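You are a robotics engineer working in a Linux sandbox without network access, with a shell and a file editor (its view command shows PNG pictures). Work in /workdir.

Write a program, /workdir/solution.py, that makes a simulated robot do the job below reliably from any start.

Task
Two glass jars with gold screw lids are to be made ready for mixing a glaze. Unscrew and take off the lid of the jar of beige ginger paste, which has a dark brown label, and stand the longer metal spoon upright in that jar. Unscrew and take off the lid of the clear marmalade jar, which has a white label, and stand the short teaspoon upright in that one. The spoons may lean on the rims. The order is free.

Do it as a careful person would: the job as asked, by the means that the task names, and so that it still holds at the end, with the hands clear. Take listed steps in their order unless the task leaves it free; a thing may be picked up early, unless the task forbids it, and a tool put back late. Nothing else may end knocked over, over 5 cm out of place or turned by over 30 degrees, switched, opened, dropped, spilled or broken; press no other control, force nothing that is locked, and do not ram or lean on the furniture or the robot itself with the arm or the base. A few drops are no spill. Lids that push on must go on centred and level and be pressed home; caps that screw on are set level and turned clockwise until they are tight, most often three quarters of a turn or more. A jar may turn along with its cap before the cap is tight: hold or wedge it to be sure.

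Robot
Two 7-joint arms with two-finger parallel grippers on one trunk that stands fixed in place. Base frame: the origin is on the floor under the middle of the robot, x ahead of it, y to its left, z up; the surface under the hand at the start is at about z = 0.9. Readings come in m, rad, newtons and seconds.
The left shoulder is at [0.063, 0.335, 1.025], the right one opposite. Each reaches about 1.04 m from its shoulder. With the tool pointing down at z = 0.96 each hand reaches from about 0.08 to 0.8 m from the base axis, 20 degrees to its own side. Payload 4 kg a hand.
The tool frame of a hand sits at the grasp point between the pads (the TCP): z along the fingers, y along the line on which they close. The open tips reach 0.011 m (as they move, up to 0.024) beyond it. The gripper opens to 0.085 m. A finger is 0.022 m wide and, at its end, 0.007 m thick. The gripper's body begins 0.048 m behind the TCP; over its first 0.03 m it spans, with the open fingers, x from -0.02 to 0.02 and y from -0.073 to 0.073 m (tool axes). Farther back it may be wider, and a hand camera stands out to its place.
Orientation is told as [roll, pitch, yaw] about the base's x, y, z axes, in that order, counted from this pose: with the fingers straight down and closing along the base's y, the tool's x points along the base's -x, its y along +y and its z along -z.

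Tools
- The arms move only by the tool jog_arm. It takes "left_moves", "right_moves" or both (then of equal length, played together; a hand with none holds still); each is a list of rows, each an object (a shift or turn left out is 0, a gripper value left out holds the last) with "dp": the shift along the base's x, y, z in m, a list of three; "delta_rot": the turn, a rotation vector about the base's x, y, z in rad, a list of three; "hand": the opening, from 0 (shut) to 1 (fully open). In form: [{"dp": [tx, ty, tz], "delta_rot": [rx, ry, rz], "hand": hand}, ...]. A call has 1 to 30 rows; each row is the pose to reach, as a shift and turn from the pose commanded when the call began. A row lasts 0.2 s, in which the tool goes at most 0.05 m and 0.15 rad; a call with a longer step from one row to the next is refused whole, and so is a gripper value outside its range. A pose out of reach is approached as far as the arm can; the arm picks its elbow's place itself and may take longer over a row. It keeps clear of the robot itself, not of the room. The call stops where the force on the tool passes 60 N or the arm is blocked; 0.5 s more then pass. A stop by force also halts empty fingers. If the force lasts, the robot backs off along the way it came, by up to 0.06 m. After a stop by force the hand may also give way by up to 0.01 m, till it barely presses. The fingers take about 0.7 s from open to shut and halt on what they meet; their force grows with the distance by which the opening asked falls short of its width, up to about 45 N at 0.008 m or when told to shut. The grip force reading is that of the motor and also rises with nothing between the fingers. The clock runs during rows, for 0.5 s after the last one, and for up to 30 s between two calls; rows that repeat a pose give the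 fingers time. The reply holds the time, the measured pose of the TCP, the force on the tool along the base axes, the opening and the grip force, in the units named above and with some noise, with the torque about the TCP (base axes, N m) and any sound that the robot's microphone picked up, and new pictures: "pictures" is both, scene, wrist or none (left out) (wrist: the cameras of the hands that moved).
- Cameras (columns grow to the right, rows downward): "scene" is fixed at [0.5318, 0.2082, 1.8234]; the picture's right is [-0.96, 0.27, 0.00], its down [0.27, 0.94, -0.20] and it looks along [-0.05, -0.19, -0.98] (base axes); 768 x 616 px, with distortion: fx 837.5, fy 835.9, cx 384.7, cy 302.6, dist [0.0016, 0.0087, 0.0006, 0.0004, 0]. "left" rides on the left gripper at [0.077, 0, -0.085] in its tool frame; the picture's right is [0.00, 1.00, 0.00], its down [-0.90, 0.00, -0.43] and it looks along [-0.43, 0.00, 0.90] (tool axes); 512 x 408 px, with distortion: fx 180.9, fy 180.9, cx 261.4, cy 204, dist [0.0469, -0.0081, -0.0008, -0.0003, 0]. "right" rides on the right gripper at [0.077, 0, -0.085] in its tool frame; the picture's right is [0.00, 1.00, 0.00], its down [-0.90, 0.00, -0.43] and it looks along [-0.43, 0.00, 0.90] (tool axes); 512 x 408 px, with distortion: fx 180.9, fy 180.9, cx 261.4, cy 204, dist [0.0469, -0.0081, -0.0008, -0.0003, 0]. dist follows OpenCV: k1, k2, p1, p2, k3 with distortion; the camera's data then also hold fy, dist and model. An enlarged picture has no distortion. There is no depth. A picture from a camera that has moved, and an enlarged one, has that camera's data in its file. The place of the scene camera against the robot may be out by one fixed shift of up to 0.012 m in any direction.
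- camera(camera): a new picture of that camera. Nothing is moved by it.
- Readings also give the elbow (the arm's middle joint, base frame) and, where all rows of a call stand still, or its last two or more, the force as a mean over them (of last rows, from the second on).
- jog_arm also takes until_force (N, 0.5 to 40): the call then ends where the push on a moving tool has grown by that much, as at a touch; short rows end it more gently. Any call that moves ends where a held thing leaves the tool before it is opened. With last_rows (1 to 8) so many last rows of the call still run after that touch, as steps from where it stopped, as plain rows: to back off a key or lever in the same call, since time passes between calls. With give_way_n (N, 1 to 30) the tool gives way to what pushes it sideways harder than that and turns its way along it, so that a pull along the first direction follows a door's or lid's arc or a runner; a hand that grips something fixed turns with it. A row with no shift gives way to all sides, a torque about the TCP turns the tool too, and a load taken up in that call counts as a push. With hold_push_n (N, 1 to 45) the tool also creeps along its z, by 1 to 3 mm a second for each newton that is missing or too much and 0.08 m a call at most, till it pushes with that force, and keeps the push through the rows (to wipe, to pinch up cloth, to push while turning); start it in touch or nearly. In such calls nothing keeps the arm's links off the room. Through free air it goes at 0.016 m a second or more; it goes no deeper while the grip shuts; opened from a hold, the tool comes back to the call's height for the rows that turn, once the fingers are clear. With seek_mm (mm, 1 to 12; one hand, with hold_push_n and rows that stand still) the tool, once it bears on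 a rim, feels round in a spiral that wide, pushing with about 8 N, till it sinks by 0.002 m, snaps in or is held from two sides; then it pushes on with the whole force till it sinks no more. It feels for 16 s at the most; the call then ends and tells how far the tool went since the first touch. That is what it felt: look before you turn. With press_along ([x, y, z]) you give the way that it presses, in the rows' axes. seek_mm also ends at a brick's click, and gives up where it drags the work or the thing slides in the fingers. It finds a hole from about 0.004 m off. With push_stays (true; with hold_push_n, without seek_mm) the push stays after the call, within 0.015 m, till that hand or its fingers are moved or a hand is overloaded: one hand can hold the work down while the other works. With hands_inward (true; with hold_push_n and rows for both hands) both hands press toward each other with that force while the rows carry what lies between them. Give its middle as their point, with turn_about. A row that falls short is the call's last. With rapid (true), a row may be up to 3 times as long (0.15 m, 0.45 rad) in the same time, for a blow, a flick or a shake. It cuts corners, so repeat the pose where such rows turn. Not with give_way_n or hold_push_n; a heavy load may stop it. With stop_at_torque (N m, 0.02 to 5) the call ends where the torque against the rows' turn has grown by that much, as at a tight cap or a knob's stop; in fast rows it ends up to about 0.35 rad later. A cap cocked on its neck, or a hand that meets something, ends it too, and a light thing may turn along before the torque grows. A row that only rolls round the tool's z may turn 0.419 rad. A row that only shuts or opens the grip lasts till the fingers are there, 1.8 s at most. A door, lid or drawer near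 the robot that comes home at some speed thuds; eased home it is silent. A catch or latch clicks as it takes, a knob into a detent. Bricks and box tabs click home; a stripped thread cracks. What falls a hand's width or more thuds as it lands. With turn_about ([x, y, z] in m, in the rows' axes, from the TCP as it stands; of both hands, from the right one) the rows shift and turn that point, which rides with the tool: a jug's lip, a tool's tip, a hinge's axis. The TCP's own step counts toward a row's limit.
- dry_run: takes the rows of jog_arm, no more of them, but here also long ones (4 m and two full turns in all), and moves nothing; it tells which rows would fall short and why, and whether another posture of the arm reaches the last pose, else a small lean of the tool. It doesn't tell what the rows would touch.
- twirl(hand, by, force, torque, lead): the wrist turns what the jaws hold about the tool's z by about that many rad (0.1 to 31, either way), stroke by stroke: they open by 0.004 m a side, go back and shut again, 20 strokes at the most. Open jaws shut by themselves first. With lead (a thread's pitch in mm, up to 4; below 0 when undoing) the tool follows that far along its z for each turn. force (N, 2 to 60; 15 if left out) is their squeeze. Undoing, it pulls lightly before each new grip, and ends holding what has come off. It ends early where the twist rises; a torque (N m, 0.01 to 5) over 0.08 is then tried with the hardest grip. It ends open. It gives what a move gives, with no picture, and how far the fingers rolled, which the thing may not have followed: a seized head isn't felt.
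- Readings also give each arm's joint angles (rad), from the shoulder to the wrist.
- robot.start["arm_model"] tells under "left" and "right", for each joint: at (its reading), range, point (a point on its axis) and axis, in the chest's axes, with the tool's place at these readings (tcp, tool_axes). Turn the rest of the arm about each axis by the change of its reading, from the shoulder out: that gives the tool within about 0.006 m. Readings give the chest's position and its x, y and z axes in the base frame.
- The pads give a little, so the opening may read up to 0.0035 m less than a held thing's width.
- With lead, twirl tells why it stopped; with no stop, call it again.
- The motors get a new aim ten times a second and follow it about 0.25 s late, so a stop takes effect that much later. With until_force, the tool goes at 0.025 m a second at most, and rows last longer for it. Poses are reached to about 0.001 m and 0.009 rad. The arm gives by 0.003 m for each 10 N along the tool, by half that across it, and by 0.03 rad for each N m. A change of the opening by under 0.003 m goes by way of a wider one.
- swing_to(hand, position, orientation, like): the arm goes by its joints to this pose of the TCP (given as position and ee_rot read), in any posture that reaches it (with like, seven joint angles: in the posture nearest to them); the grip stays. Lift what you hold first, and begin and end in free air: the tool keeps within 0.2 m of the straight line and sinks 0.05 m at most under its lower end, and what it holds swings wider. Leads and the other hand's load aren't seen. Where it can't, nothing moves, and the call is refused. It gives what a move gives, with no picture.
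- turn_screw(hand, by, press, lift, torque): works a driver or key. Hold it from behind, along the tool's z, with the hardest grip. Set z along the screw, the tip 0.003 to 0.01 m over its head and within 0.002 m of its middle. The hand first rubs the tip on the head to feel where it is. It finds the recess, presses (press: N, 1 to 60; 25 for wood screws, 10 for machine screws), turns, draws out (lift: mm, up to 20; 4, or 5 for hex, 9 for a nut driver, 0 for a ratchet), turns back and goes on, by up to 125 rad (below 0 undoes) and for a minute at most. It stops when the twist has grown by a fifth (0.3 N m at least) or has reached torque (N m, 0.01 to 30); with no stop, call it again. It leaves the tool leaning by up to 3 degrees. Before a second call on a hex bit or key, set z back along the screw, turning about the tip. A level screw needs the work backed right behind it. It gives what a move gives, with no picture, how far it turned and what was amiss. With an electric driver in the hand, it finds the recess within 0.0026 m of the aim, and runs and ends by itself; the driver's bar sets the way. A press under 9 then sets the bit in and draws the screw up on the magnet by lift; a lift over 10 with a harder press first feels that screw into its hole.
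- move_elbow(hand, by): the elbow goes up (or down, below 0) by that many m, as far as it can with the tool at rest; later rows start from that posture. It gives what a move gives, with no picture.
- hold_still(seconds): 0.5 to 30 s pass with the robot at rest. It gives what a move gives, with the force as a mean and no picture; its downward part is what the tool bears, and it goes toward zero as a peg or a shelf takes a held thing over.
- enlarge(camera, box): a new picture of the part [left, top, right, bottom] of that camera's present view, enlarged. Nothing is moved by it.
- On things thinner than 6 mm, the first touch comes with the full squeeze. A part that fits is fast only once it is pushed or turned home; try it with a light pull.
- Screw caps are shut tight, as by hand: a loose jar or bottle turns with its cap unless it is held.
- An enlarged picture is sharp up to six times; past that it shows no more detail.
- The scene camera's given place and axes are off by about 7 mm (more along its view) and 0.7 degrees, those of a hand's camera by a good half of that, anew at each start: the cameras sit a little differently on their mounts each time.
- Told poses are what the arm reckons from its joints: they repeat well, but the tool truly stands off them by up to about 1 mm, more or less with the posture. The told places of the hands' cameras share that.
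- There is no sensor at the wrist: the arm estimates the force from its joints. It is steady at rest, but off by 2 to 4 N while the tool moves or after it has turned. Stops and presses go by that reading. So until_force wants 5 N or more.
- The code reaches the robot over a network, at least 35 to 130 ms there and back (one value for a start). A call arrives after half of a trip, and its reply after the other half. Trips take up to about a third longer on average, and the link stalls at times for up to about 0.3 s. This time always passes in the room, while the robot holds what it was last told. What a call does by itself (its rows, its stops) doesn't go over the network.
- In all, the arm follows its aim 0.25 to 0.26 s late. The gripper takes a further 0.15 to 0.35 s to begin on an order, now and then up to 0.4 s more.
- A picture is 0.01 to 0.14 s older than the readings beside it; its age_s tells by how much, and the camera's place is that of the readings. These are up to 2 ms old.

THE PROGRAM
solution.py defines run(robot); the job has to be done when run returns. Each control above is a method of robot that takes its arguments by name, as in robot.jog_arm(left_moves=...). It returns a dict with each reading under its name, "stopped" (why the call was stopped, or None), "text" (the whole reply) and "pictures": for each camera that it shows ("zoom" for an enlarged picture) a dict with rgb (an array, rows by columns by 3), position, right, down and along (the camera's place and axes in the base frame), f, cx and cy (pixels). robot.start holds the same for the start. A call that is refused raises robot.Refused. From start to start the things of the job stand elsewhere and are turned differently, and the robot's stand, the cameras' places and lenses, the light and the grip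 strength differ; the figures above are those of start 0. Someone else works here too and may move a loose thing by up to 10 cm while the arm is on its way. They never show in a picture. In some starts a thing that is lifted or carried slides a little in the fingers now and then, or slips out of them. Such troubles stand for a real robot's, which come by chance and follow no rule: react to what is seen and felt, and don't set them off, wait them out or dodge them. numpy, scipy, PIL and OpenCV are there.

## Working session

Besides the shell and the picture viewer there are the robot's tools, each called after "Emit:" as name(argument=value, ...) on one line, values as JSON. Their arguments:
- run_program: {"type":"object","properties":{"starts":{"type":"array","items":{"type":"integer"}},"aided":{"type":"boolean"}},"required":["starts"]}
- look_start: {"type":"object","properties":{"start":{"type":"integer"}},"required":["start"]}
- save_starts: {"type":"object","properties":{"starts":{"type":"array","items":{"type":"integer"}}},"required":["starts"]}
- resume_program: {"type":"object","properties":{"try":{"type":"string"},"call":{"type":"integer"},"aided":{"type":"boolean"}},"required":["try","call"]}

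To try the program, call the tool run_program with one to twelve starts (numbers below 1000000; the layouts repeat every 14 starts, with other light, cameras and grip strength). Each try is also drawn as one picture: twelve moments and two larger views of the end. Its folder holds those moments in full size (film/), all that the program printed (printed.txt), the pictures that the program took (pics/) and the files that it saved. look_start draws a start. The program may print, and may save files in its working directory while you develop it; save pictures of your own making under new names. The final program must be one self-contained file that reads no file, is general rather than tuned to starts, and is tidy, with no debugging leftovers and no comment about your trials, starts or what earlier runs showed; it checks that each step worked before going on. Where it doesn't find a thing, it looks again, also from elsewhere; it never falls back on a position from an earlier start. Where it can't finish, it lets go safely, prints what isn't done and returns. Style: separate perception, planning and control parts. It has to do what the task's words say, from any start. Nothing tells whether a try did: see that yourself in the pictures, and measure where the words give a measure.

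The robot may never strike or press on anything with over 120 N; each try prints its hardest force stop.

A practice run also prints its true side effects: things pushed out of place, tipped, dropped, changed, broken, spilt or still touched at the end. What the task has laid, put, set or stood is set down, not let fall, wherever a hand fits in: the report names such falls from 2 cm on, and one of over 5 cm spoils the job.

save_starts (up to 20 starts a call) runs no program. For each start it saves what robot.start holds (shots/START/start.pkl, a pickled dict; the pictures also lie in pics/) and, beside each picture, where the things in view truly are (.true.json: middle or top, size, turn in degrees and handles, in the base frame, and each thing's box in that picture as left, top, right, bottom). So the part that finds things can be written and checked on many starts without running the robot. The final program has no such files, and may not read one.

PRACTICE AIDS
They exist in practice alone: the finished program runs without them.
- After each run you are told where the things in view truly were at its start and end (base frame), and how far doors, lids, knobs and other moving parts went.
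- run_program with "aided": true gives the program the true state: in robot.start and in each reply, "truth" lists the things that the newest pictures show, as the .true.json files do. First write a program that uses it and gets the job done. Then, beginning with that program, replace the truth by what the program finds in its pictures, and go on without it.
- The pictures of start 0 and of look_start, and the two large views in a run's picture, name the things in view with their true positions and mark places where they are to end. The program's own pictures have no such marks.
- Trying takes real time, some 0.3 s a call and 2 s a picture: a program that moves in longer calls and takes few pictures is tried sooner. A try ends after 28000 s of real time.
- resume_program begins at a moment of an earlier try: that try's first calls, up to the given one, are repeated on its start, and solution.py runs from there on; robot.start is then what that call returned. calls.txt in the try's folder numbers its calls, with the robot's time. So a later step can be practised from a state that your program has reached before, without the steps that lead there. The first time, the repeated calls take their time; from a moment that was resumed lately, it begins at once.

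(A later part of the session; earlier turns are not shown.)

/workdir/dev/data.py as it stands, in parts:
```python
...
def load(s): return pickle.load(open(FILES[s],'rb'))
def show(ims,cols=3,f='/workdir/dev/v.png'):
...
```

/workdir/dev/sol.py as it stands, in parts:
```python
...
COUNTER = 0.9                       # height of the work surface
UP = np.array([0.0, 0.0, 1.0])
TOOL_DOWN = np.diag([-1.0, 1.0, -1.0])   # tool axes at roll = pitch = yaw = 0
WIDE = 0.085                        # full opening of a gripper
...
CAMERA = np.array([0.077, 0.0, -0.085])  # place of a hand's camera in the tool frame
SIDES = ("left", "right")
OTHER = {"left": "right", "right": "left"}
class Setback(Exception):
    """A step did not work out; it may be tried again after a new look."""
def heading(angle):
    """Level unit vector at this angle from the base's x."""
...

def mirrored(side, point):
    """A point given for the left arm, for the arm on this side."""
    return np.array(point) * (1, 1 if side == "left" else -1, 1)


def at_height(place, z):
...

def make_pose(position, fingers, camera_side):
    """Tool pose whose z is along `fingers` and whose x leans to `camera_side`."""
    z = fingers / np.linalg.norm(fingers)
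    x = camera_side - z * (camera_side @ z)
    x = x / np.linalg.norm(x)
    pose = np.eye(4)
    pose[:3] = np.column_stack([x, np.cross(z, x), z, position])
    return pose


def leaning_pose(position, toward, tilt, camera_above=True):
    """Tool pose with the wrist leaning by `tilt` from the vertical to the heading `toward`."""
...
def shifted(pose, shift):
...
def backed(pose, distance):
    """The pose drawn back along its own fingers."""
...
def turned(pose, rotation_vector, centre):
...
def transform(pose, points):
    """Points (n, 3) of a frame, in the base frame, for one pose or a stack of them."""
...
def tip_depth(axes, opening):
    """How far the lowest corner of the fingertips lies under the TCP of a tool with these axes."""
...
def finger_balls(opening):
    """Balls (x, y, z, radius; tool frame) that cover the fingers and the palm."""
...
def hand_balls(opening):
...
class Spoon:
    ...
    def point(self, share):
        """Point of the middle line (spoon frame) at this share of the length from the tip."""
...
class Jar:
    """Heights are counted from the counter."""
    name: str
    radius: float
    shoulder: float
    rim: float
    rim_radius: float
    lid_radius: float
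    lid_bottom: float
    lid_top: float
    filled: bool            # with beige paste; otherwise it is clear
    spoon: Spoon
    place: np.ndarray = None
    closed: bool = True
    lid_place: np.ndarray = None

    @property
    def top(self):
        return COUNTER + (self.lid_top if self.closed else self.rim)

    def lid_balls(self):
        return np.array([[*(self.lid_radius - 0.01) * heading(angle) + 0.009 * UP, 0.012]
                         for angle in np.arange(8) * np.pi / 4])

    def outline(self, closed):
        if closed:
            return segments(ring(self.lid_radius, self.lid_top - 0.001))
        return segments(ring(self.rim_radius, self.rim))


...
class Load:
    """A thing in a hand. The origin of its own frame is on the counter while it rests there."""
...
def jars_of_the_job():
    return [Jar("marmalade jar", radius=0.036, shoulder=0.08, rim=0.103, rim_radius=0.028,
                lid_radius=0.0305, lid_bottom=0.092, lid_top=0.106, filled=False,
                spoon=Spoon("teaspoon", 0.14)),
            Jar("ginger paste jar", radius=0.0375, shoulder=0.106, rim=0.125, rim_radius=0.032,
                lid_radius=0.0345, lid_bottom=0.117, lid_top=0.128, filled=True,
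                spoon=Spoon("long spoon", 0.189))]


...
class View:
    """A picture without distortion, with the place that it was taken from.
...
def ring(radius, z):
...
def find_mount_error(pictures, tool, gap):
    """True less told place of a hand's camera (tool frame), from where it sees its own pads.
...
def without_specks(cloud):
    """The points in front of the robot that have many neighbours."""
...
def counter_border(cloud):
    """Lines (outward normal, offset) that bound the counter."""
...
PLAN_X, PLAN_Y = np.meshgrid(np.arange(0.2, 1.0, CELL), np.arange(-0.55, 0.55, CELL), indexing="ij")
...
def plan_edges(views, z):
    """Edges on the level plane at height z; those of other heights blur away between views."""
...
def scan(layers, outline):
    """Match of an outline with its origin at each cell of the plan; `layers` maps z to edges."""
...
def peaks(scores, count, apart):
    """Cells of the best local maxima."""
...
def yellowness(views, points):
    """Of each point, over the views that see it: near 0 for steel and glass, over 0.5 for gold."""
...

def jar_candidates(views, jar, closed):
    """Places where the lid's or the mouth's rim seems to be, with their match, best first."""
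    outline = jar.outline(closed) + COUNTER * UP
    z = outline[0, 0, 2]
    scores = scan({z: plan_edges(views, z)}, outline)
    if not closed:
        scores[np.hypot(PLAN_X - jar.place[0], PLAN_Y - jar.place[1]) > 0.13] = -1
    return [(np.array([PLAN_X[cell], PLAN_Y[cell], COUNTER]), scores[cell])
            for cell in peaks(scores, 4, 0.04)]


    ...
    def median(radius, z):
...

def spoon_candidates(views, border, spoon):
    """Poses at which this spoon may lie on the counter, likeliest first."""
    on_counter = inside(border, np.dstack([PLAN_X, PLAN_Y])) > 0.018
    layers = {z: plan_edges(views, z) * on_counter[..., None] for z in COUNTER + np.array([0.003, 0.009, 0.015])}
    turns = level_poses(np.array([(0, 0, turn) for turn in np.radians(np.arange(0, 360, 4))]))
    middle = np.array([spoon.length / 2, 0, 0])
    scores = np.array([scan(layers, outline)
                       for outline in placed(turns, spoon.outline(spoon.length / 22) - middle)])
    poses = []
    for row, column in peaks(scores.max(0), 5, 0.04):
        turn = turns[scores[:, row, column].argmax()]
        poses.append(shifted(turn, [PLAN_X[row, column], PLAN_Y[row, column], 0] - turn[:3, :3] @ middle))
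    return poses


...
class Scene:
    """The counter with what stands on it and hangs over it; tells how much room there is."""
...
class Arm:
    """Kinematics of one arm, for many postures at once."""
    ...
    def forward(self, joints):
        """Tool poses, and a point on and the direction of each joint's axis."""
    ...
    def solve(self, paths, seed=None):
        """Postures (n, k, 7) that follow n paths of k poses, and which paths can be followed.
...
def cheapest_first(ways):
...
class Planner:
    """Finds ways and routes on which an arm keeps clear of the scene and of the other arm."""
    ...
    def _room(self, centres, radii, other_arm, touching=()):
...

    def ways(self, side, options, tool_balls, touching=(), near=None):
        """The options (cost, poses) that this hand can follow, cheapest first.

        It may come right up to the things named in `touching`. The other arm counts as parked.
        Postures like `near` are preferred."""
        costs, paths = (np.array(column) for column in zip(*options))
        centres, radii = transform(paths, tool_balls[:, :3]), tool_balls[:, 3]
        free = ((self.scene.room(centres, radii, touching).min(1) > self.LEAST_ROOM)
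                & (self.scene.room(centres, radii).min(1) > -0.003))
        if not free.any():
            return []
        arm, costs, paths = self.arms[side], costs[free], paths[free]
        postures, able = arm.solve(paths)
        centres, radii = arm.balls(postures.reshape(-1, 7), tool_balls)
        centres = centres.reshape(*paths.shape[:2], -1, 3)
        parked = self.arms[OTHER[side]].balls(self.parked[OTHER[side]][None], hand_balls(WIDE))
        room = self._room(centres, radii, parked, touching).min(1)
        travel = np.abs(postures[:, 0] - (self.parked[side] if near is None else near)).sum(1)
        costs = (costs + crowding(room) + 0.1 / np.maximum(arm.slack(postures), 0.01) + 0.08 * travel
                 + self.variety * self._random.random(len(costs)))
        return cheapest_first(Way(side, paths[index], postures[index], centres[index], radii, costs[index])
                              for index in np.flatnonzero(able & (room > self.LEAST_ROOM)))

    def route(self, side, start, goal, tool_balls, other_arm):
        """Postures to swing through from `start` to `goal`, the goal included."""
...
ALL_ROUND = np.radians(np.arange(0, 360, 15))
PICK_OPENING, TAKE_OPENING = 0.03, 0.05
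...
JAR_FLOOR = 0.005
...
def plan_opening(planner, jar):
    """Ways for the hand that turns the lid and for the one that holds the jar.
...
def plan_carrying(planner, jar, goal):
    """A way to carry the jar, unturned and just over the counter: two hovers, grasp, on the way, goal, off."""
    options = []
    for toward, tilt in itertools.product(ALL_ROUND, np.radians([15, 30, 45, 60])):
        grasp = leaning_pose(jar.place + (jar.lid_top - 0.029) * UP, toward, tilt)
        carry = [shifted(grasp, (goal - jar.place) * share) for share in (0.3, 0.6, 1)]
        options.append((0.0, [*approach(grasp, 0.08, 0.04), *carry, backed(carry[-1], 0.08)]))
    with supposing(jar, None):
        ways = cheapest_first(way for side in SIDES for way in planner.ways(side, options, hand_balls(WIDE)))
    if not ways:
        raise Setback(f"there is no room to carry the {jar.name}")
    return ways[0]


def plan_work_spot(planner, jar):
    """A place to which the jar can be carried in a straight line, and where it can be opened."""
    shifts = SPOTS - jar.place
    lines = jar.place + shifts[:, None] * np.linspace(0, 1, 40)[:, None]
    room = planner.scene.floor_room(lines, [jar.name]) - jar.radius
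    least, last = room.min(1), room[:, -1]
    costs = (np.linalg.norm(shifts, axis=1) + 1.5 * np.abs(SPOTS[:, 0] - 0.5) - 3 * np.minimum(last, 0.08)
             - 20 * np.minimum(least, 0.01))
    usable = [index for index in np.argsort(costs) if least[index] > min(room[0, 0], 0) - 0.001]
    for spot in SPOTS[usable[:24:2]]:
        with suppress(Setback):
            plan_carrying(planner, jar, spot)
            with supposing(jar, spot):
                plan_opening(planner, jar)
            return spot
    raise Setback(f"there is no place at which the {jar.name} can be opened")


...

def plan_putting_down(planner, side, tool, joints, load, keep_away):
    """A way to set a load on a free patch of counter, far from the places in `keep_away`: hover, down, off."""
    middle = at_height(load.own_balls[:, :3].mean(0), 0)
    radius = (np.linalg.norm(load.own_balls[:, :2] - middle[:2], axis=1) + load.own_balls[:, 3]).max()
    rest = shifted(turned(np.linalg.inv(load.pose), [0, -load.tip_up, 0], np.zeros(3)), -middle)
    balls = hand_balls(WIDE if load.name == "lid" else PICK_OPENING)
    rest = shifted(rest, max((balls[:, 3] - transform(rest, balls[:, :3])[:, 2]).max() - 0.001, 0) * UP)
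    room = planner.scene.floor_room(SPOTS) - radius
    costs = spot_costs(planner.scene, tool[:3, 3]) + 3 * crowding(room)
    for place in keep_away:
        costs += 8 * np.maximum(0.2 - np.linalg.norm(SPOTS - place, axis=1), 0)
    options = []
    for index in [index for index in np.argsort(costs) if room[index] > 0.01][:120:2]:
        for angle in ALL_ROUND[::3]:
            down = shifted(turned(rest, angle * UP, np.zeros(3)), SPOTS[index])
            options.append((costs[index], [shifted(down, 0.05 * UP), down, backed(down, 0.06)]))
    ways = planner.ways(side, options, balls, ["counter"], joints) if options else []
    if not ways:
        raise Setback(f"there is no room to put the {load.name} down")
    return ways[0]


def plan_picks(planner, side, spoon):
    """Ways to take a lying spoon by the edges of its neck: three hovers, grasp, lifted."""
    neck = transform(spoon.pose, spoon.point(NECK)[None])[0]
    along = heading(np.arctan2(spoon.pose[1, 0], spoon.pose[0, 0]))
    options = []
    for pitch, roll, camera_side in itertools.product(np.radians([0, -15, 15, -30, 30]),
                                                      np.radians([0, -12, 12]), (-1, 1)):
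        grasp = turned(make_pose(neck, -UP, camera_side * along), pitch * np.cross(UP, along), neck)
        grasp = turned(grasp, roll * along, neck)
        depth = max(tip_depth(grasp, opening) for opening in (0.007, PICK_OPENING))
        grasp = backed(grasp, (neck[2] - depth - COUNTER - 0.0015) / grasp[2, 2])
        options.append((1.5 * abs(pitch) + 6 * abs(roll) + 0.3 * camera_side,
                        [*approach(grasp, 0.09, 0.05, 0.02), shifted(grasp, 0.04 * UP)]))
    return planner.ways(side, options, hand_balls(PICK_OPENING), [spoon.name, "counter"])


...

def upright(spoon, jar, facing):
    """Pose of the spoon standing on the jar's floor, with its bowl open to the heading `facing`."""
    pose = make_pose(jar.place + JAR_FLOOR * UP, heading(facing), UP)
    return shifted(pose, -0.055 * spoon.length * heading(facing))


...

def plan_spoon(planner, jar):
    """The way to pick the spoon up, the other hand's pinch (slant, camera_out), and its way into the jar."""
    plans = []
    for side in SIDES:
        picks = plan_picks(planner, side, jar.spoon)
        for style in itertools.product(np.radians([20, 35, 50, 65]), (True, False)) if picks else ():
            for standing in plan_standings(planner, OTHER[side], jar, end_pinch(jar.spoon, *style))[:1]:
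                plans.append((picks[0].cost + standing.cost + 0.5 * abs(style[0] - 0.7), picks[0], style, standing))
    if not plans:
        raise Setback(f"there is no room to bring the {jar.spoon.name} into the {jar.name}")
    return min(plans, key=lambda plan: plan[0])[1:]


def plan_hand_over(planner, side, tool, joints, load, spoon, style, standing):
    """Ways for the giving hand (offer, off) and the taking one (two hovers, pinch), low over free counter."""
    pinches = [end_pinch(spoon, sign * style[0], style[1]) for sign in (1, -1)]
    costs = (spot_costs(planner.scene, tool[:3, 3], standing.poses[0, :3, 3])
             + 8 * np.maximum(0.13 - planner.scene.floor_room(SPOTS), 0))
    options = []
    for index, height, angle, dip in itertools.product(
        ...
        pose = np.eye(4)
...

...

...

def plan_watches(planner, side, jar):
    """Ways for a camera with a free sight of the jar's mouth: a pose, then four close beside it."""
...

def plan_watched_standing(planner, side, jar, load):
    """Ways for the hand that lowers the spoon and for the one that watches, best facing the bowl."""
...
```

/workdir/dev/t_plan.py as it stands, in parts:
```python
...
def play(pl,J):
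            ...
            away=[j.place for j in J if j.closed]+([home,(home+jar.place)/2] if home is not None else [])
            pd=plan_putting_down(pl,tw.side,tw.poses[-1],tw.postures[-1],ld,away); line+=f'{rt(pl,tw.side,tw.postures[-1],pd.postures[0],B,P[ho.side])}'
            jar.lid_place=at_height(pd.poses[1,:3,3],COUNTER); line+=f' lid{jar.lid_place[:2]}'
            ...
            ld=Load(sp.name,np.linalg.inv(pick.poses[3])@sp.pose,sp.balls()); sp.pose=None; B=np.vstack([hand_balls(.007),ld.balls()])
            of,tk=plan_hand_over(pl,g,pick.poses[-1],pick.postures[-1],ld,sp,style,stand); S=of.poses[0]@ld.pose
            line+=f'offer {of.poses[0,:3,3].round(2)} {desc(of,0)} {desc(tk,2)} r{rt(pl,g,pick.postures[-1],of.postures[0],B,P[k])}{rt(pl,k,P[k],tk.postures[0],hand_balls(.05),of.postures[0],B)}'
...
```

View /workdir/dev/v.png

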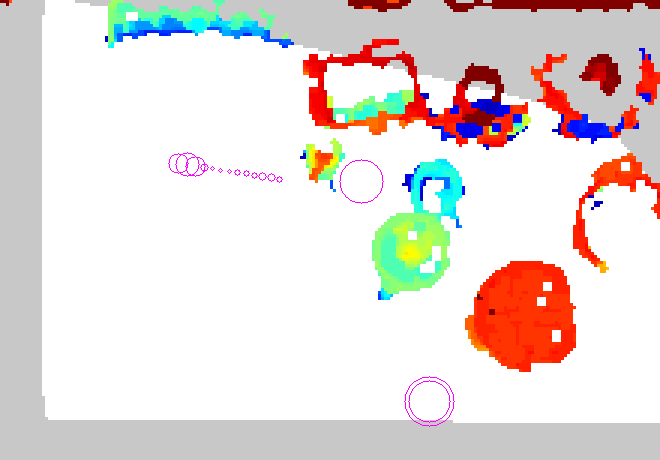

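```bash
cd /workdir/dev; python3 - <<'E'
p='src/24_plans.py'; s=open(p).read()
s=s.replace('''    for toward, tilt in itertools.product(ALL_ROUND, np.radians([15, 30, 45, 60])):
        grasp = leaning_pose(jar.place + (jar.lid_top - 0.029) * UP, toward, tilt)
        carry = [shifted(grasp, (goal - jar.place) * share) for share in (0.3, 0.6, 1)]
''','''    for toward, tilt in itertools.product(np.radians(np.arange(0, 360, 7.5)), np.radians([12, 22, 32, 45, 60])):
        grasp = leaning_pose(jar.place + (jar.lid_top - 0.029) * UP, toward, tilt)
        carry = [shifted(grasp, (goal - jar.place) * share) for share in np.linspace(0.125, 1, 8)]
''').replace("least[index] > min(room[0, 0], 0) - 0.001","least[index] > min(room[0, 0], 0) - 0.005")
s=s.replace('''def plan_putting_down(planner, side, tool, joints, load, keep_away):
    """A way to set a load on a free patch of counter, far from the places in `keep_away`: hover, down, off."""
''','''def plan_putting_down(planner, side, joints, load, other_arm, keep_away):
    """A way to set a load on a free patch of counter, far from the places in `keep_away`: hover, down, off."""
    tool = planner.arms[side].forward(joints[None])[0][0]
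''').replace('''["counter"], joints) if options''','''["counter"], joints, other_arm) if options''')
s=s.replace('''def plan_hand_over(planner, side, tool, joints, load, spoon, style, standing):
    """Ways for the giving hand (offer, off) and the taking one (two hovers, pinch), low over free counter."""
''','''def plan_hand_over(planner, side, joints, load, spoon, style, standing):
    """Ways for the giving hand (offer, off) and the taking one (two hovers, pinch), low over free counter."""
    tool = planner.arms[side].forward(joints[None])[0][0]
''')
a=s.index("def upright("); b=s.index("def plan_spoon(")
s=s[:a]+'''def standing_poses(jar, facing, pinch):
    """Tool poses that lower a pinched spoon, its bowl open to the heading `facing`, into the jar.

    They are: hover, bowl at the mouth, standing (or fingertips just over the rim), off."""
    tip = jar.place + JAR_FLOOR * UP - 0.055 * jar.spoon.length * heading(facing)
    down = make_pose(tip, heading(facing), UP) @ pinch
    mouth = shifted(down, (jar.rim - JAR_FLOOR + 0.005) * UP)
    down = shifted(down, max(jar.top + 0.003 + tip_depth(down, 0.004) - down[2, 3], 0) * UP)
    return [shifted(mouth, 0.025 * UP), mouth, down, backed(down, 0.07)]


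def plan_standings(planner, side, jar, pinch):
    options = [(0.0, standing_poses(jar, facing, pinch)) for facing in ALL_ROUND]
    return planner.ways(side, options, hand_balls(PICK_OPENING), [jar.name])


'''+s[b:]
s=s.replace("along = heading(np.arctan2(spoon.pose[1, 0], spoon.pose[0, 0]))","along = heading(bearing(spoon.pose[:3, 0]))")
open(p,'w').write(s.rstrip('\n')+'\n\n\n')

p='src/22_planner.py'; s=open(p).read()
s=s.replace("touching=(), near=None):","touching=(), near=None, other_arm=None):")
s=s.replace('''        It may come right up to the things named in `touching`. The other arm counts as parked.
        Postures like `near` are preferred."""''','''        It may come right up to the things named in `touching`. Postures like `near` are preferred.
        The other arm counts as parked unless its balls are given."""''')
s=s.replace('''        parked = self.arms[OTHER[side]].balls(self.parked[OTHER[side]][None], hand_balls(WIDE))
        room = self._room(centres, radii, parked, touching).min(1)
''','''        other_arm = other_arm or self.arms[OTHER[side]].balls(self.parked[OTHER[side]][None], hand_balls(WIDE))
        room = self._room(centres, radii, other_arm, touching).min(1)
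''')
open(p,'w').write(s)

p='src/00_head.py'; s=open(p).read()
s=s.replace('''def mirrored(''','''def bearing(direction):
    return np.arctan2(direction[1], direction[0])


def mirrored(''')
open(p,'w').write(s)

p='src/05_things.py'; s=open(p).read()
s=s.replace('''    filled: bool            # with beige paste; otherwise it is clear
''','').replace(" filled=False,","").replace(" filled=True,","")
s=s.replace('''    closed: bool = True
    lid_place''','''    home: np.ndarray = None     # where it belongs, while it stands elsewhere to be opened
    closed: bool = True
    lid_place''')
s=s.replace('''    def lid_balls(self):''','''    def undone(self):
        """What is still to be done with this jar."""
        steps = [(self.closed, f"the lid of the {self.name} is not off"),
                 (self.home is not None, f"the {self.name} is not back in its place"),
                 (not self.spoon.standing, f"the {self.spoon.name} does not stand in the {self.name}")]
        return [text for is_open, text in steps if is_open]

    def lid_balls(self):''')
open(p,'w').write(s)

p='t_plan.py'; s=open(p).read()
s=s.replace("plan_putting_down(pl,tw.side,tw.poses[-1],tw.postures[-1],ld,away)","plan_putting_down(pl,tw.side,tw.postures[-1],ld,None,away)").replace("plan_hand_over(pl,g,pick.poses[-1],pick.postures[-1]","plan_hand_over(pl,g,pick.postures[-1]")
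open(p,'w').write(s)

p='src/12_search.py'; s=open(p).read()
a=s.index("def jar_candidates("); b=s.index("def spoon_candidates(")
s=s[:a]+'''def find_jar(views, jar, taken):
    """The place of a jar, told by the height and the size of its top; None if it is not seen.

    A jar that was seen before is looked for round its last place. `taken` are other jars' places."""
    outline = jar.outline(jar.closed) + COUNTER * UP
    z = outline[0, 0, 2]
    scores = scan({z: plan_edges(views, z)}, outline)
    for cell in peaks(scores, 8, 0.04):
        place = np.array([PLAN_X[cell], PLAN_Y[cell], COUNTER])
        if scores[cell] < 0.2 or any(np.linalg.norm(place - other) < 0.05 for other in taken):
            continue
        if jar.place is None and not has_gold_top(views, jar, place):
            continue
        if jar.place is None or np.linalg.norm(place - jar.place) < 0.25:
            return fit_jar(views, jar, place, jar.closed, reach=0.004)[0]
    return None


def has_gold_top(views, jar, place):
    top, round_it = (np.median(yellowness(views, place + ring(radius, jar.lid_top)))
                     for radius in (0.7 * jar.lid_radius, jar.lid_radius + 0.012))
    return top > 0.22 and round_it < top


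def sees_handle(cloud, scene, jar):
    """Whether edge points rise from the jar's mouth as far as the handle of its spoon should."""
    stick_out = jar.spoon.length - jar.rim
    rise = cloud[:, 2] - jar.top
    over_mouth = np.linalg.norm((cloud - jar.place)[:, :2], axis=1) < jar.rim_radius + 0.6 * rise
    is_new = scene.room(cloud[:, None], 0.0, [jar.name, jar.spoon.name]) > 0.005
    counts = np.histogram(rise[over_mouth & is_new], np.linspace(0.25, 0.85, 4) * stick_out)[0]
    return bool((counts >= 8).all())


'''+s[b:]
open(p,'w').write(s)
E
cat > src/30_hand.py <<'E'
# ======================================================================================
# Control
# ======================================================================================

GUARD = 12.0        # the push (N) that ends a move close to things


class Hand:
    """One arm with its gripper and camera."""

    def __init__(self, robot, side, readings):
        self.robot, self.side, self.readings = robot, side, readings
        self.arm = Arm(robot.start, side)
        self.aim = self.pose            # the commanded pose, from which rows are counted
        self.mount_error = None         # true less told place of the camera, in the tool frame
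        self.opening = WIDE             # to which the fingers go when they let go
        self.engaged = False            # whether the fingers may be round something
        self.load = None
        self._least_gap = 0.0           # under which the load is gone
        picture = robot.start["pictures"][side]
        self._picture_size = np.array(picture["rgb"].shape[1::-1])
        self._projection = np.array([[picture["f"], 0, picture["cx"]], [0, picture["f"], picture["cy"]], [0, 0, 1]]
                                    ) @ [picture["right"], picture["down"], picture["along"]] @ self.aim[:3, :3]

    @property
    def pose(self):
        pose = np.eye(4)
        pose[:3, :3] = Rotation.from_euler("xyz", self._read("ee_rot")).as_matrix() @ TOOL_DOWN
        pose[:3, 3] = self._read("position")
        return pose

    @property
    def joints(self):
        return self._read("joint angles")

    @property
    def gap(self):
        return float(self._read("finger_gap"))

    def tool_balls(self):
        return np.vstack([hand_balls(self.gap)] + ([self.load.balls()] if self.load else []))

    def balls(self):
        return self.arm.balls(self.joints[None], self.tool_balls())

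    def _read(self, name):
        return np.array(self.readings[f"{self.side}_{name}"])

    def _call(self, control, **arguments):
        try:
            reply = getattr(self.robot, control)(**arguments)
        except self.robot.Refused as refusal:
            raise Setback(f"{control} was refused: {refusal}") from None
        self.readings.update(reply)
        return reply

    def _arrived(self, goal, reply):
        """Note the new commanded pose; tell whether the call ran to its goal."""
        miss = np.linalg.inv(goal) @ self.pose
        arrived = (not reply["stopped"] and np.linalg.norm(miss[:3, 3]) < 0.012
                   and Rotation.from_matrix(miss[:3, :3]).magnitude() < 0.08)
        self.aim = goal if arrived else self.pose
        self.check_load()
        return arrived

    def _fell_short(self):
        return Setback(f"the {self.side} hand fell short: {self.readings['stopped'] or 'out of reach'}")

    def move(self, goal, speed=0.12, guarded=False):
        """Go straight to a pose; tell whether the tool got there."""
        shift = goal[:3, 3] - self.aim[:3, 3]
        turn = Rotation.from_matrix(goal[:3, :3] @ self.aim[:3, :3].T).as_rotvec()
        count = int(np.ceil(max(np.linalg.norm(shift) / (0.2 * speed), np.linalg.norm(turn) / 0.12, 1)))
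        if count > 30:
            halfway = shifted(turned(self.aim, turn / 2, self.aim[:3, 3]), shift / 2)
            return self.move(halfway, speed, guarded) and self.move(goal, speed, guarded)
        rows = [{"dp": list(shift * share), "delta_rot": list(turn * share)}
                for share in np.arange(1, count + 1) / count]
        guard = {"until_force": GUARD} if guarded else {}
        return self._arrived(goal, self._call("jog_arm", **{f"{self.side}_moves": rows}, **guard))

    def go(self, goal, speed=0.12, guarded=False):
        """Go straight to a pose that has to be reached."""
        if not self.move(goal, speed, guarded):
            raise self._fell_short()

    def swing(self, joints):
        """Go by the joints to a posture, in legs short enough to keep to the straight way."""
        start = self.joints
        legs = int(np.ceil(max(np.abs(joints - start)[:6].max() / 0.8, 1)))
        for posture in np.linspace(start, joints, legs + 1)[1:]:
            goal = self.arm.forward(posture[None])[0][0]
            angles = Rotation.from_matrix(goal[:3, :3] @ TOOL_DOWN).as_euler("xyz")
            reply = self._call("swing_to", hand=self.side, position=list(goal[:3, 3]),
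                               orientation=list(angles), like=list(posture))
            if not self._arrived(goal, reply):
                raise self._fell_short()

    def _set_fingers(self, opening):
        reply = self._call("jog_arm", **{f"{self.side}_moves": [{"hand": opening / WIDE}]})
        if reply["stopped"]:
            self.aim = self.pose

    def open(self, opening=None):
        self.opening, self.load = opening or self.opening, None
        if abs(self.gap - self.opening) > 0.003:
            self._set_fingers(self.opening)

    def shut(self):
        """Shut the fingers; give the gap at which they end."""
        self._set_fingers(0.0)
        return self.gap

    def shut_on(self, name, least, most):
        if not least < self.shut() < most:
            raise Setback(f"the {self.side} hand did not get hold of the {name} (gap {self.gap:.4f})")

    def carry(self, load):
        self.load, self._least_gap = load, max(self.gap - 0.008, 0.0015)

    def check_load(self):
        if self.load and self.gap < self._least_gap:
            name, self.load = self.load.name, None
            raise Setback(f"the {name} slipped out of the {self.side} hand")

    def let_go(self, opening=None):
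        """Open the fingers and draw them back."""
        self.open(opening)
        self.engaged = False
        self.go(backed(self.aim, 0.065), guarded=True)

    def picture(self, point=None, size=None):
        """The camera's whole picture, or an enlarged one of a patch of this size round a point."""
        if point is not None:
            column, row, depth = self._projection @ (transform(np.linalg.inv(self.pose), point[None])[0] - CAMERA)
            half = self._picture_size * max(0.22 * size / max(depth, 0.01), 0.09)
            if (2 * half < 0.9 * self._picture_size).all():
                middle = np.clip(np.array([column, row]) / depth, half, self._picture_size - half)
                box = [int(value) for value in (*(middle - half), *(middle + half))]
                return self._call("enlarge", camera=self.side, box=box)["pictures"]["zoom"]
        return self._call("camera", camera=self.side)["pictures"][self.side]
E
cat > src/32_body.py <<'E'


class Body:
    """Both arms: moves that heed the scene and each other, and views from their cameras."""

    def __init__(self, robot):
        readings = dict(robot.start)
        self.hands = {side: Hand(robot, side, readings) for side in SIDES}
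        self.planner = Planner({side: hand.arm for side, hand in self.hands.items()})

    def other(self, hand):
        return self.hands[OTHER[hand.side]]

    def travel(self, hand, posture):
        if np.abs(posture - hand.joints).max() > 0.03:
            for stop in self.planner.route(hand.side, hand.joints, posture, hand.tool_balls(),
                                           self.other(hand).balls()):
                hand.swing(stop)

    def park(self, hand):
        self.travel(hand, self.planner.parked[hand.side])

    def park_both(self):
        """Park the arms in whichever order is possible."""
        first, second = self.hands.values()
        with suppress(Setback):
            self.park(first)
        self.park(second)
        self.park(first)

    def begin(self, way):
        """Bring a hand to the first pose of its way."""
        hand = self.hands[way.side]
        self.travel(hand, way.postures[0])
        hand.go(way.poses[0])
        return hand

    def reach(self, way, steps, opening, look):
        """Go so many steps along a way, each after a look; give the hand and the way's corrected poses.

        `look` tells how the thing has moved from where the way was planned for."""
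        self.hands[way.side].open(opening)
        hand = self.begin(way)
        for step in range(1, steps + 1):
            poses = look(hand) @ way.poses
            hand.engaged = True
            hand.go(poses[step], guarded=True)
        return hand, poses

    def put_down(self, hand, keep_away=()):
        """Set a hand's load on a free patch of counter; give the place."""
        way = plan_putting_down(self.planner, hand.side, hand.joints, hand.load,
                                self.other(hand).balls(), keep_away)
        self.begin(way)
        hand.engaged = True
        hand.move(way.poses[1], guarded=True)
        place = at_height((hand.pose @ hand.load.pose)[:3, 3], COUNTER)
        hand.let_go()
        return place

    def shot(self, hand, point=None, size=None):
        """A picture, the tool's pose, and the balls that cover the robot in it."""
        picture = hand.picture(point, size)
        other, fingers = self.other(hand), finger_balls(hand.gap)
        centres, radii = other.arm.balls(other.joints[None], hand_balls(other.gap))
        return picture, hand.pose, (np.vstack([centres[0], transform(hand.pose, fingers[:, :3])]),
                                    np.concatenate([radii, fingers[:, 3]]))

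    @staticmethod
    def view_of(hand, shot):
        picture, pose, balls = shot
        return View(picture, picture["position"] + pose[:3, :3] @ hand.mount_error, balls)

    def view(self, hand, point, size):
        return self.view_of(hand, self.shot(hand, point, size))


E
cat > src/40_looking.py <<'E'
# ======================================================================================
# The job: looking for its things
# ======================================================================================

# Where the left tool is held, with the wrist leaning back by the tilt, to see the counter and what is over it.
COUNTER_STATIONS = 0.35, [(0.35, 0.32, 1.22), (0.41, 0.27, 1.21), (0.36, 0.21, 1.2), (0.44, 0.18, 1.22),
                          (0.48, 0.12, 1.2), (0.41, 0.1, 1.22), (0.36, 0.05, 1.2), (0.45, 0.03, 1.21)]
WALL_STATIONS = 1.3, [(0.45, 0.06, 1.33), (0.46, 0.1, 1.39), (0.45, 0.15, 1.31), (0.46, 0.21, 1.37),
                      (0.45, 0.26, 1.3)]


class Lookout:
    """Finds the jars, the spoons and all that is in the way, and keeps their places up to date."""

    def __init__(self, body, jars):
        self.body, self.jars = body, jars
        self._surveys = 0

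    def survey(self):
        """Look the whole counter over with the empty hands, each time from a little elsewhere."""
        offset = 0.02 * min(self._surveys, 1) * (heading(2.4 * self._surveys) + UP)
        self._surveys += 1
        hands = [hand for hand in self.body.hands.values() if not hand.load]
        from_above, from_ahead = zip(*(self._views_of(hand, offset) for hand in hands))
        self._find_jars(sum(from_above + from_ahead, []))
        if len(hands) == 2:
            cloud = without_specks(np.vstack([point_cloud(views) for views in from_above + from_ahead]))
            border = counter_border(cloud)
            self._find_spoons(sum(from_above, []), border)
            self.body.planner.scene = Scene(cloud, border, self.jars)

    def _hold_at(self, hand, position, tilt, by_joints):
        pose = leaning_pose(position, np.pi, tilt)
        if by_joints:
            self.body.travel(hand, hand.arm.solve(pose[None, None])[0][0, 0])
        hand.go(pose, speed=0.2)

    def _views_of(self, hand, offset):
        hand.open(WIDE)
        groups = []
        for tilt, stations in (COUNTER_STATIONS, WALL_STATIONS):
            groups.append([])
            for index, station in enumerate(stations):
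                self._hold_at(hand, mirrored(hand.side, station + offset), tilt, by_joints=index == 0)
                groups[-1].append(self.body.shot(hand))
        if hand.mount_error is None:
            hand.mount_error = find_mount_error([shot[0] for shot in sum(groups, [])], hand.pose, hand.gap)
        self.body.park(hand)
        return [[self.body.view_of(hand, shot) for shot in shots] for shots in groups]

    def _find_jars(self, views):
        """The taller jar first: the smaller one's outline may also fit on parts of it."""
        taken = [jar.place for jar in self.jars if not jar.undone()]
        for jar in sorted(self.jars, key=lambda jar: -jar.rim):
            if jar.undone():
                place = find_jar(views, jar, taken)
                jar.place = jar.place if place is None else place
                taken += [] if place is None else [place]

    def _find_spoons(self, views, border):
        """The longer spoon first, for the same reason. Each likely place gets a closer look."""
        taken = []
        for spoon in sorted((jar.spoon for jar in self.jars), key=lambda spoon: -spoon.length):
            spoon.pose, best = None, 0.5
            for guess in [] if spoon.standing else spoon_candidates(views, border, spoon):
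                middle = transform(guess, spoon.point(0.5)[None])[0]
                if best > 0.62 or (taken and cdist([middle], taken).min() < 0.02):
                    continue
                hand = self.body.hands["left" if middle[1] > -0.1 else "right"]
                self.body.park(self.body.other(hand))
                station = np.clip(middle + (-0.1, 0, 0.3), (0.35, -0.35, 1.2), (0.48, 0.35, 1.2))
                self._hold_at(hand, station, COUNTER_STATIONS[0], by_joints=True)
                pose, score = fit_spoon([self.body.view(hand, middle, 0.23)], spoon, guess, UP, 0.018, 0.15)
                if score > best:
                    spoon.pose, best = pose, score
            if spoon.pose is not None:
                taken += list(transform(spoon.pose, spoon.balls()[:, :3]))
        self.body.park_both()

    def look_at_jar(self, hand, jar):
        view = self.body.view(hand, jar.place + 0.7 * jar.rim * UP, 0.15)
        place, score = fit_jar([view], jar, jar.place, jar.closed)
        if score < 0.3:
            raise Setback(f"the {jar.name} is not to be seen where it was")
        jar.place = place

    def jar_tracker(self, jar):
        """A look that tells how the jar has moved from where it is now."""
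        first = jar.place

        def look(hand):
            self.look_at_jar(hand, jar)
            return small_move(shifted(np.eye(4), first), shifted(np.eye(4), jar.place), jar.name)
        return look

    def spoon_tracker(self, spoon):
        """A look that tells how the lying spoon has moved from where it is now."""
        first = spoon.pose

        def look(hand):
            view = self.body.view(hand, transform(spoon.pose, spoon.point(0.45)[None])[0], 1.25 * spoon.length)
            pose, score = fit_spoon([view], spoon, spoon.pose, UP, 0.008, 0.08)
            if score < 0.4:
                raise Setback(f"the {spoon.name} is not to be seen where it lay")
            spoon.pose = pose
            return small_move(first, pose, spoon.name)
        return look

    def look_at_held(self, holder, spoon, hands):
        """See with these hands whether the spoon has slid or swung between the holder's pads."""
        holder.check_load()
        pose = holder.pose @ holder.load.pose
        middle = transform(pose, spoon.point(0.45)[None])[0]
        views = [self.body.view(hand, middle, 1.25 * spoon.length) for hand in hands]
        pose, score = fit_spoon(views, spoon, pose, holder.pose[:3, 1], 0.014, 0.15)
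        if score > 0.4:
            holder.load.pose = np.linalg.inv(holder.pose) @ pose

    def sees_standing(self, watch, jar):
        """Look from the poses of a watching way whether a spoon's handle rises from the jar."""
        hand, views = self.begin_watching(watch), []
        for pose in watch.poses:
            hand.go(pose)
            views.append(self.body.view(hand, at_height(jar.place, jar.top + 0.03), 0.16))
        self.body.park(hand)
        return sees_handle(point_cloud(views), self.body.planner.scene, jar)

    def begin_watching(self, watch):
        self.body.hands[watch.side].open(WIDE)
        return self.body.begin(watch)


def small_move(first, second, name):
    """The move from one pose of a thing to another, if it is so small that the planned ways still hold."""
    move = second @ np.linalg.inv(first)
    if (np.linalg.norm((second - first)[:3, 3]) > 0.02
            or Rotation.from_matrix(move[:3, :3]).magnitude() > 0.25):
        raise Setback(f"the {name} has been moved")
    return move


E
cat > src/42_job.py <<'E'
# ======================================================================================
# The job: its steps
# ======================================================================================

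class Job:
    TRIES_IN_A_ROW = 3      # for one jar, before the other has its turn
    MOST_TRIES = 9          # for each jar

    def __init__(self, robot):
        self.body, self.jars = Body(robot), jars_of_the_job()
        self.planner, self.lookout = self.body.planner, Lookout(self.body, self.jars)

    def do(self):
        """Work until both jars are ready or the tries are used up; give what is not done."""
        setbacks = {jar.name: 0 for jar in self.jars}
        up_to_date = False
        while pending := [jar for jar in self.jars if jar.undone() and setbacks[jar.name] < self.MOST_TRIES]:
            jar = min(pending, key=lambda jar: setbacks[jar.name] // self.TRIES_IN_A_ROW)
            try:
                if not up_to_date:
                    self.clear_hands(keep=setbacks[jar.name] % self.TRIES_IN_A_ROW > 0)
                    self.lookout.survey()
                    up_to_date = True
                self.prepare(jar)
            except Setback as setback:
                print(f"setback: {setback}")
                setbacks[jar.name] += 1
                self.planner.variety = 0.5 * (setbacks[jar.name] - 1)
                up_to_date = False
        for _ in range(self.TRIES_IN_A_ROW):
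            with suppress(Setback):
                self.clear_hands(keep=False)
                break
        return [step for jar in self.jars for step in jar.undone()]

    def clear_hands(self, keep):
        """Let go of everything gently and park. With `keep`, a spoon that is ready to be stood stays held."""
        hands = self.body.hands.values()
        for hand in hands:
            with suppress(Setback):
                hand.check_load()
        for hand in hands:
            if hand.engaged and not hand.load:
                with suppress(Setback):
                    hand.let_go()
        for hand in hands:
            if hand.load and not (keep and hand.load.tip_up):
                with suppress(Setback):
                    self.body.park(self.body.other(hand))
                self.body.put_down(hand)
        self.body.park_both()

    def prepare(self, jar):
        if jar.place is None:
            raise Setback(f"the {jar.name} is not to be seen")
        if jar.closed:
            self.open(jar)
        if jar.home is not None:
            self.put_back(jar)
        if not jar.spoon.standing:
            self.stand_spoon(jar)

    # ---------------------------------------------------------------- jars

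    def open(self, jar):
        try:
            twisting, holding = plan_opening(self.planner, jar)
        except Setback:
            spot = plan_work_spot(self.planner, jar)
            jar.home = jar.place if jar.home is None else jar.home
            self.carry(jar, spot)
            twisting, holding = plan_opening(self.planner, jar)
        look = self.lookout.jar_tracker(jar)
        holder, _ = self.body.reach(holding, 3, WIDE, look)
        self.grip_jar(holder, jar)
        twister, poses = self.body.reach(twisting, 1, WIDE, look)
        self.unscrew(twister, poses[1:-1], poses[-1], jar)
        holder.let_go()
        with suppress(Setback):
            self.body.park(holder)
        if twister.load:
            in_use = [other.place for other in self.jars if other.closed and other.place is not None]
            in_use += [] if jar.home is None else [jar.home, (jar.home + jar.place) / 2]
            jar.lid_place = self.body.put_down(twister, in_use)
        jar.closed = False
        self.body.park_both()
        print(f"the {jar.name} is open")

    @staticmethod
    def grip_jar(hand, jar):
        """Shut a hand on the jar's body, which draws the jar to the middle between the pads."""
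        hand.shut_on(jar.name, 2 * jar.radius - 0.007, 2 * jar.radius + 0.003)
        across = hand.pose[:3, 1] * (1, 1, 0)
        jar.place = jar.place - across * ((jar.place - hand.pose[:3, 3]) @ across)

    @staticmethod
    def unscrew(hand, stroke, lifted, jar):
        """Turn the lid stroke by stroke until a light pull lifts it off the jar, which the other hand holds."""
        sweep = Rotation.from_matrix(stroke[-1, :3, :3] @ stroke[0, :3, :3].T).magnitude()
        for _ in range(int(4 * np.pi / sweep)):
            hand.shut_on("lid", 2 * jar.lid_radius - 0.003, 2 * jar.lid_radius + 0.003)
            for pose in stroke[1:]:
                hand.go(pose)
            gap = hand.gap
            if hand.move(lifted, guarded=True) and hand.gap > gap - 0.003:
                underside = shifted(np.eye(4), jar.place + (jar.lid_bottom - 0.004) * UP)
                hand.carry(Load("lid", np.linalg.inv(stroke[0]) @ underside, jar.lid_balls()))
                hand.engaged = False
                return
            hand.open()
            for pose in stroke[::-1]:
                hand.go(pose)
        raise Setback(f"the lid of the {jar.name} does not come off")

    def put_back(self, jar):
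        """Carry the jar home, but for a finger's breadth that keeps it off its neighbours."""
        away = jar.place - jar.home
        if np.linalg.norm(away) > 0.025:
            self.carry(jar, jar.home + 0.01 * away / np.linalg.norm(away))
        jar.home = None

    def carry(self, jar, goal):
        way = plan_carrying(self.planner, jar, goal)
        hand, _ = self.body.reach(way, 2, WIDE, self.lookout.jar_tracker(jar))
        self.grip_jar(hand, jar)
        start, down = hand.aim, shifted(hand.aim, goal - jar.place)
        try:
            hand.go(shifted(start, 0.007 * UP), speed=0.04)
            hand.go(shifted(down, 0.007 * UP), guarded=True)
        finally:
            jar.place = at_height(jar.place + (hand.pose - start)[:3, 3], COUNTER)
            hand.move(shifted(hand.aim, (start - hand.aim)[2, 3] * UP), guarded=True)
        hand.let_go()
        self.lookout.look_at_jar(hand, jar)
        self.body.park(hand)

    # ---------------------------------------------------------------- spoons

    def stand_spoon(self, jar):
        spoon = jar.spoon
        carrier = next((hand for hand in self.body.hands.values() if hand.load), None)
        if carrier is None and spoon.pose is not None:
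            picking, style, standing = plan_spoon(self.planner, jar)
            carrier = self.hand_over(self.pick(spoon, picking), spoon, style, standing)
        if carrier:
            watch = self.lower_into(carrier, jar)
        else:
            watch = plan_watch(self.planner, jar)
        spoon.standing = self.lookout.sees_standing(watch, jar)
        if not spoon.standing:
            raise Setback(f"the {spoon.name} is not to be seen in the {jar.name}")
        print(f"the {spoon.name} stands in the {jar.name}")

    def pick(self, spoon, way):
        hand, poses = self.body.reach(way, 3, PICK_OPENING, self.lookout.spoon_tracker(spoon))
        hand.shut_on(spoon.name, 0.025 * spoon.length, 0.013)
        hand.carry(Load(spoon.name, np.linalg.inv(way.poses[3]) @ np.linalg.inv(poses[3] @ np.linalg.inv(
            way.poses[3])) @ spoon.pose, spoon.balls()))
        spoon.pose, hand.engaged = None, False
        hand.go(poses[4], speed=0.05)
        return hand

    def hand_over(self, giver, spoon, style, standing):
        """Pass the spoon to the other hand, which can hold it by the very end; give that hand."""
        offer, taking = plan_hand_over(self.planner, giver.side, giver.joints, giver.load, spoon, style, standing)
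        self.body.begin(offer)
        planned = giver.aim @ giver.load.pose

        def look(hand):
            self.lookout.look_at_held(giver, spoon, [giver, hand])
            return giver.aim @ giver.load.pose @ np.linalg.inv(planned)

        taker, _ = self.body.reach(taking, 2, TAKE_OPENING, look)
        giver.check_load()
        taker.shut_on(spoon.name, 0.0015, 0.009)
        taker.carry(Load(spoon.name, np.linalg.inv(taker.aim) @ giver.aim @ giver.load.pose, spoon.balls(), 0.45))
        taker.engaged = False
        giver.let_go()
        self.body.park(giver)
        return taker

    def lower_into(self, hand, jar):
        """Stand the held spoon in the jar, watched by the other hand; give the watching way."""
        standing, watch = plan_watched_standing(self.planner, hand.side, jar, hand.load)
        facing = bearing((standing.poses[0] @ hand.load.pose)[:3, 2])
        look = self.lookout.jar_tracker(jar)
        self.body.begin(standing)
        watcher = self.lookout.begin_watching(watch)
        for step in (0, 1):
            look(watcher)
            self.lookout.look_at_held(hand, jar.spoon, [watcher])
            poses = standing_poses(jar, facing, np.linalg.inv(hand.load.pose))
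            hand.go(poses[step], guarded=True)
        hand.engaged = True
        if not hand.move(poses[2], guarded=True) and hand.pose[2, 3] > poses[2][2, 3] + 0.015:
            hand.go(poses[0], speed=0.05)
            raise Setback(f"the {jar.spoon.name} met something on its way into the {jar.name}")
        hand.let_go(PICK_OPENING)
        self.body.park(hand)
        return watch


def run(robot):
    undone = Job(robot).do()
    print("not done: " + "; ".join(undone) if undone else "both jars are ready")
E
python3 - <<'E'
p='src/42_job.py'; s=open(p).read()
s=s.replace('''        hand.carry(Load(spoon.name, np.linalg.inv(way.poses[3]) @ np.linalg.inv(poses[3] @ np.linalg.inv(
            way.poses[3])) @ spoon.pose, spoon.balls()))
''','''        hand.carry(Load(spoon.name, np.linalg.inv(hand.aim) @ spoon.pose, spoon.balls()))
''')
open(p,'w').write(s)
p='src/24_plans.py'; s=open(p).read()
s=s.replace('''def plan_watched_standing(''','''def plan_watch(planner, jar):
    watches = cheapest_first(way for side in SIDES for way in plan_watches(planner, side, jar))
    if not watches:
        raise Setback(f"there is no free sight of the {jar.name}")
    return watches[0]


def plan_watched_standing(''')
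open(p,'w').write(s)
E
cat > exp/debug.py <<'E'


# ---------------- debugging wrapper (practice only)
import pickle, time as _time
_LOG=[]; _ST={'rd':None,'truth':{}}; _F=open('log.txt','w')
def _say(*a):
    print(f"{_ST['rd']['time']:.0f}s #{_ST.get('n',0)}",*a,file=_F,flush=True)
_NAMES={'marmalade jar':'orange marmalade jar','ginger paste jar':'ginger paste jar','teaspoon':'teaspoon','long spoon':'spoon'}
_call0=Hand._call
def _call(self,control,**a):
    _ST['rd']=self.readings; _ST['n']=_ST.get('n',0)+1
    r=_call0(self,control,**a)
    _ST['truth'].update({t['name']:dict(t,at=r['time']) for t in r.get('truth',[])})
    if r['stopped']: _say('STOP',self.side,control,r['stopped'][:150])
    for l in r['text'].split('\n'):
        if 'sound' in l.lower() or 'heard' in l.lower(): _say('SOUND',l[:100])
    return r
Hand._call=_call
def _bare(vs):
    import copy
    out=[copy.copy(v) for v in vs]
    for v in out: v._edges={}; v.sight=v.sight.astype(np.float16)
    return [v.__dict__ for v in out]
_fj=fit_jar
def fit_jar(views,jar,place,closed,reach=0.012):
    p,s=_fj(views,jar,place,closed,reach); t=_ST['truth'].get(_NAMES[jar.name])
    _say('jar',jar.name[:4],'closed' if closed else 'open',len(views),f'score {s:.2f} shift',((p-place)[:2]*1000).round(1),'err',((p-t['centre'])[:2]*1000).round(1) if t else None)
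    _LOG.append(dict(kind='jar',name=jar.name,views=_bare(views),guess=place,closed=closed,result=p,score=s,truth=dict(_ST['truth']),time=_ST['rd']['time']))
    return p,s
_fs=fit_spoon
def fit_spoon(views,spoon,pose,normal,reach,swing):
    p,s=_fs(views,spoon,pose,normal,reach,swing); t=_ST['truth'].get(_NAMES[spoon.name])
    def e(P): return (P[:3,:3].T@((P@[spoon.length/2,0,.0475*spoon.length,1])[:3]-t['centre'])*1000).round(0) if t else None
    _say('spoon',spoon.name[:4],'lying' if normal is UP else 'held',len(views),f'score {s:.2f} turn {np.degrees(Rotation.from_matrix(p[:3,:3]@pose[:3,:3].T).magnitude()):.1f} err',e(pose),'->',e(p))
    _LOG.append(dict(kind='spoon',name=spoon.name,views=_bare(views),guess=pose,normal=np.array(normal),reach=reach,swing=swing,result=p,score=s,truth=dict(_ST['truth']),time=_ST['rd']['time']))
    return p,s
_pc=point_cloud
def point_cloud(views):
    _ST['pcv']=views; return _pc(views)
_sh=sees_handle
def sees_handle(cloud,scene,jar):
    r=_sh(cloud,scene,jar); t=_ST['truth'].get(_NAMES[jar.spoon.name]); _say('handle',r,len(cloud),t and (t['centre'],t['tilt'],t['foot_top_z']))
    _LOG.append(dict(kind='handle',name=jar.name,views=_bare(_ST['pcv']),cloud=cloud,place=jar.place,result=r,truth=dict(_ST['truth']),time=_ST['rd']['time']))
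    return r
_si=Scene.__init__
def _sinit(self,cloud,border,jars):
    _si(self,cloud,border,jars)
    _LOG.append(dict(kind='scene',cloud=cloud.astype('f4'),border=border,places=[j.place for j in jars],spoons=[j.spoon.pose for j in jars],truth=dict(_ST['truth']),time=_ST['rd']['time']))
Scene.__init__=_sinit
def _wrap(cls,name,show=lambda self,*a:''):
    f=getattr(cls,name)
    def g(self,*a,**k):
        if _ST['rd']: _say('>',name,show(self,*a))
        return f(self,*a,**k)
    setattr(cls,name,g)
def _desc(self,w,*a):
    z=w.poses[0][:3,2]; return f"{w.side} {w.poses[0][:3,3].round(3)} dir {np.degrees(bearing(-z)):.0f} tilt {np.degrees(np.arccos(np.clip(-z[2],-1,1))):.0f} cost {w.cost:.1f}"
_wrap(Body,'begin',_desc); _wrap(Lookout,'survey'); _wrap(Body,'put_down')
for _n in ('open','carry','pick','hand_over','lower_into','clear_hands'): _wrap(Job,_n)
_shut=Hand.shut
def _shut2(self):
    g=_shut(self); _say('shut',self.side,g,'F',self._read('ft_force')); return g
Hand.shut=_shut2
_S0=Setback.__init__
def _S1(self,*a):
    Exception.__init__(self,*a)
    if _ST['rd']: _say('SETBACK',*a)
Setback.__init__=_S1
_run=run
def run(robot):
    t=_time.time()
    try: _run(robot)
    finally:
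        _say('end; real',round(_time.time()-t)); pickle.dump(dict(log=_LOG,start={k:v for k,v in robot.start.items() if k!='pictures'}),open('log.pkl','wb'))
E
./build.sh exp/debug.py; python3 -m pyflakes sol.py 2>/dev/null; python3 t_plan.py 17 | sed 's/dir //g; s/tilt //g; s/cam//g'
```

```text
1773 ../solution.py
17 cupboard [0.631 1.398]
  marm tw r[-180 0 ^ c1.3] s90 ho l[60 84 ^ c2.0] r1112 lid[ 0.46 -0.07] 2s
       pick r[-180 0 ^ c0.5] r2 slant 35 True offer [0.5  0.08 1.02] r[-120 40 v c2.1] l[102 58 ^ c0.9] r111 in l[120 35 ^ c0.6] w r[-120 50 ^ c0.1] r211 3s
  ging  !!! there is no place at which the ginger paste jar can be opened 6s
```

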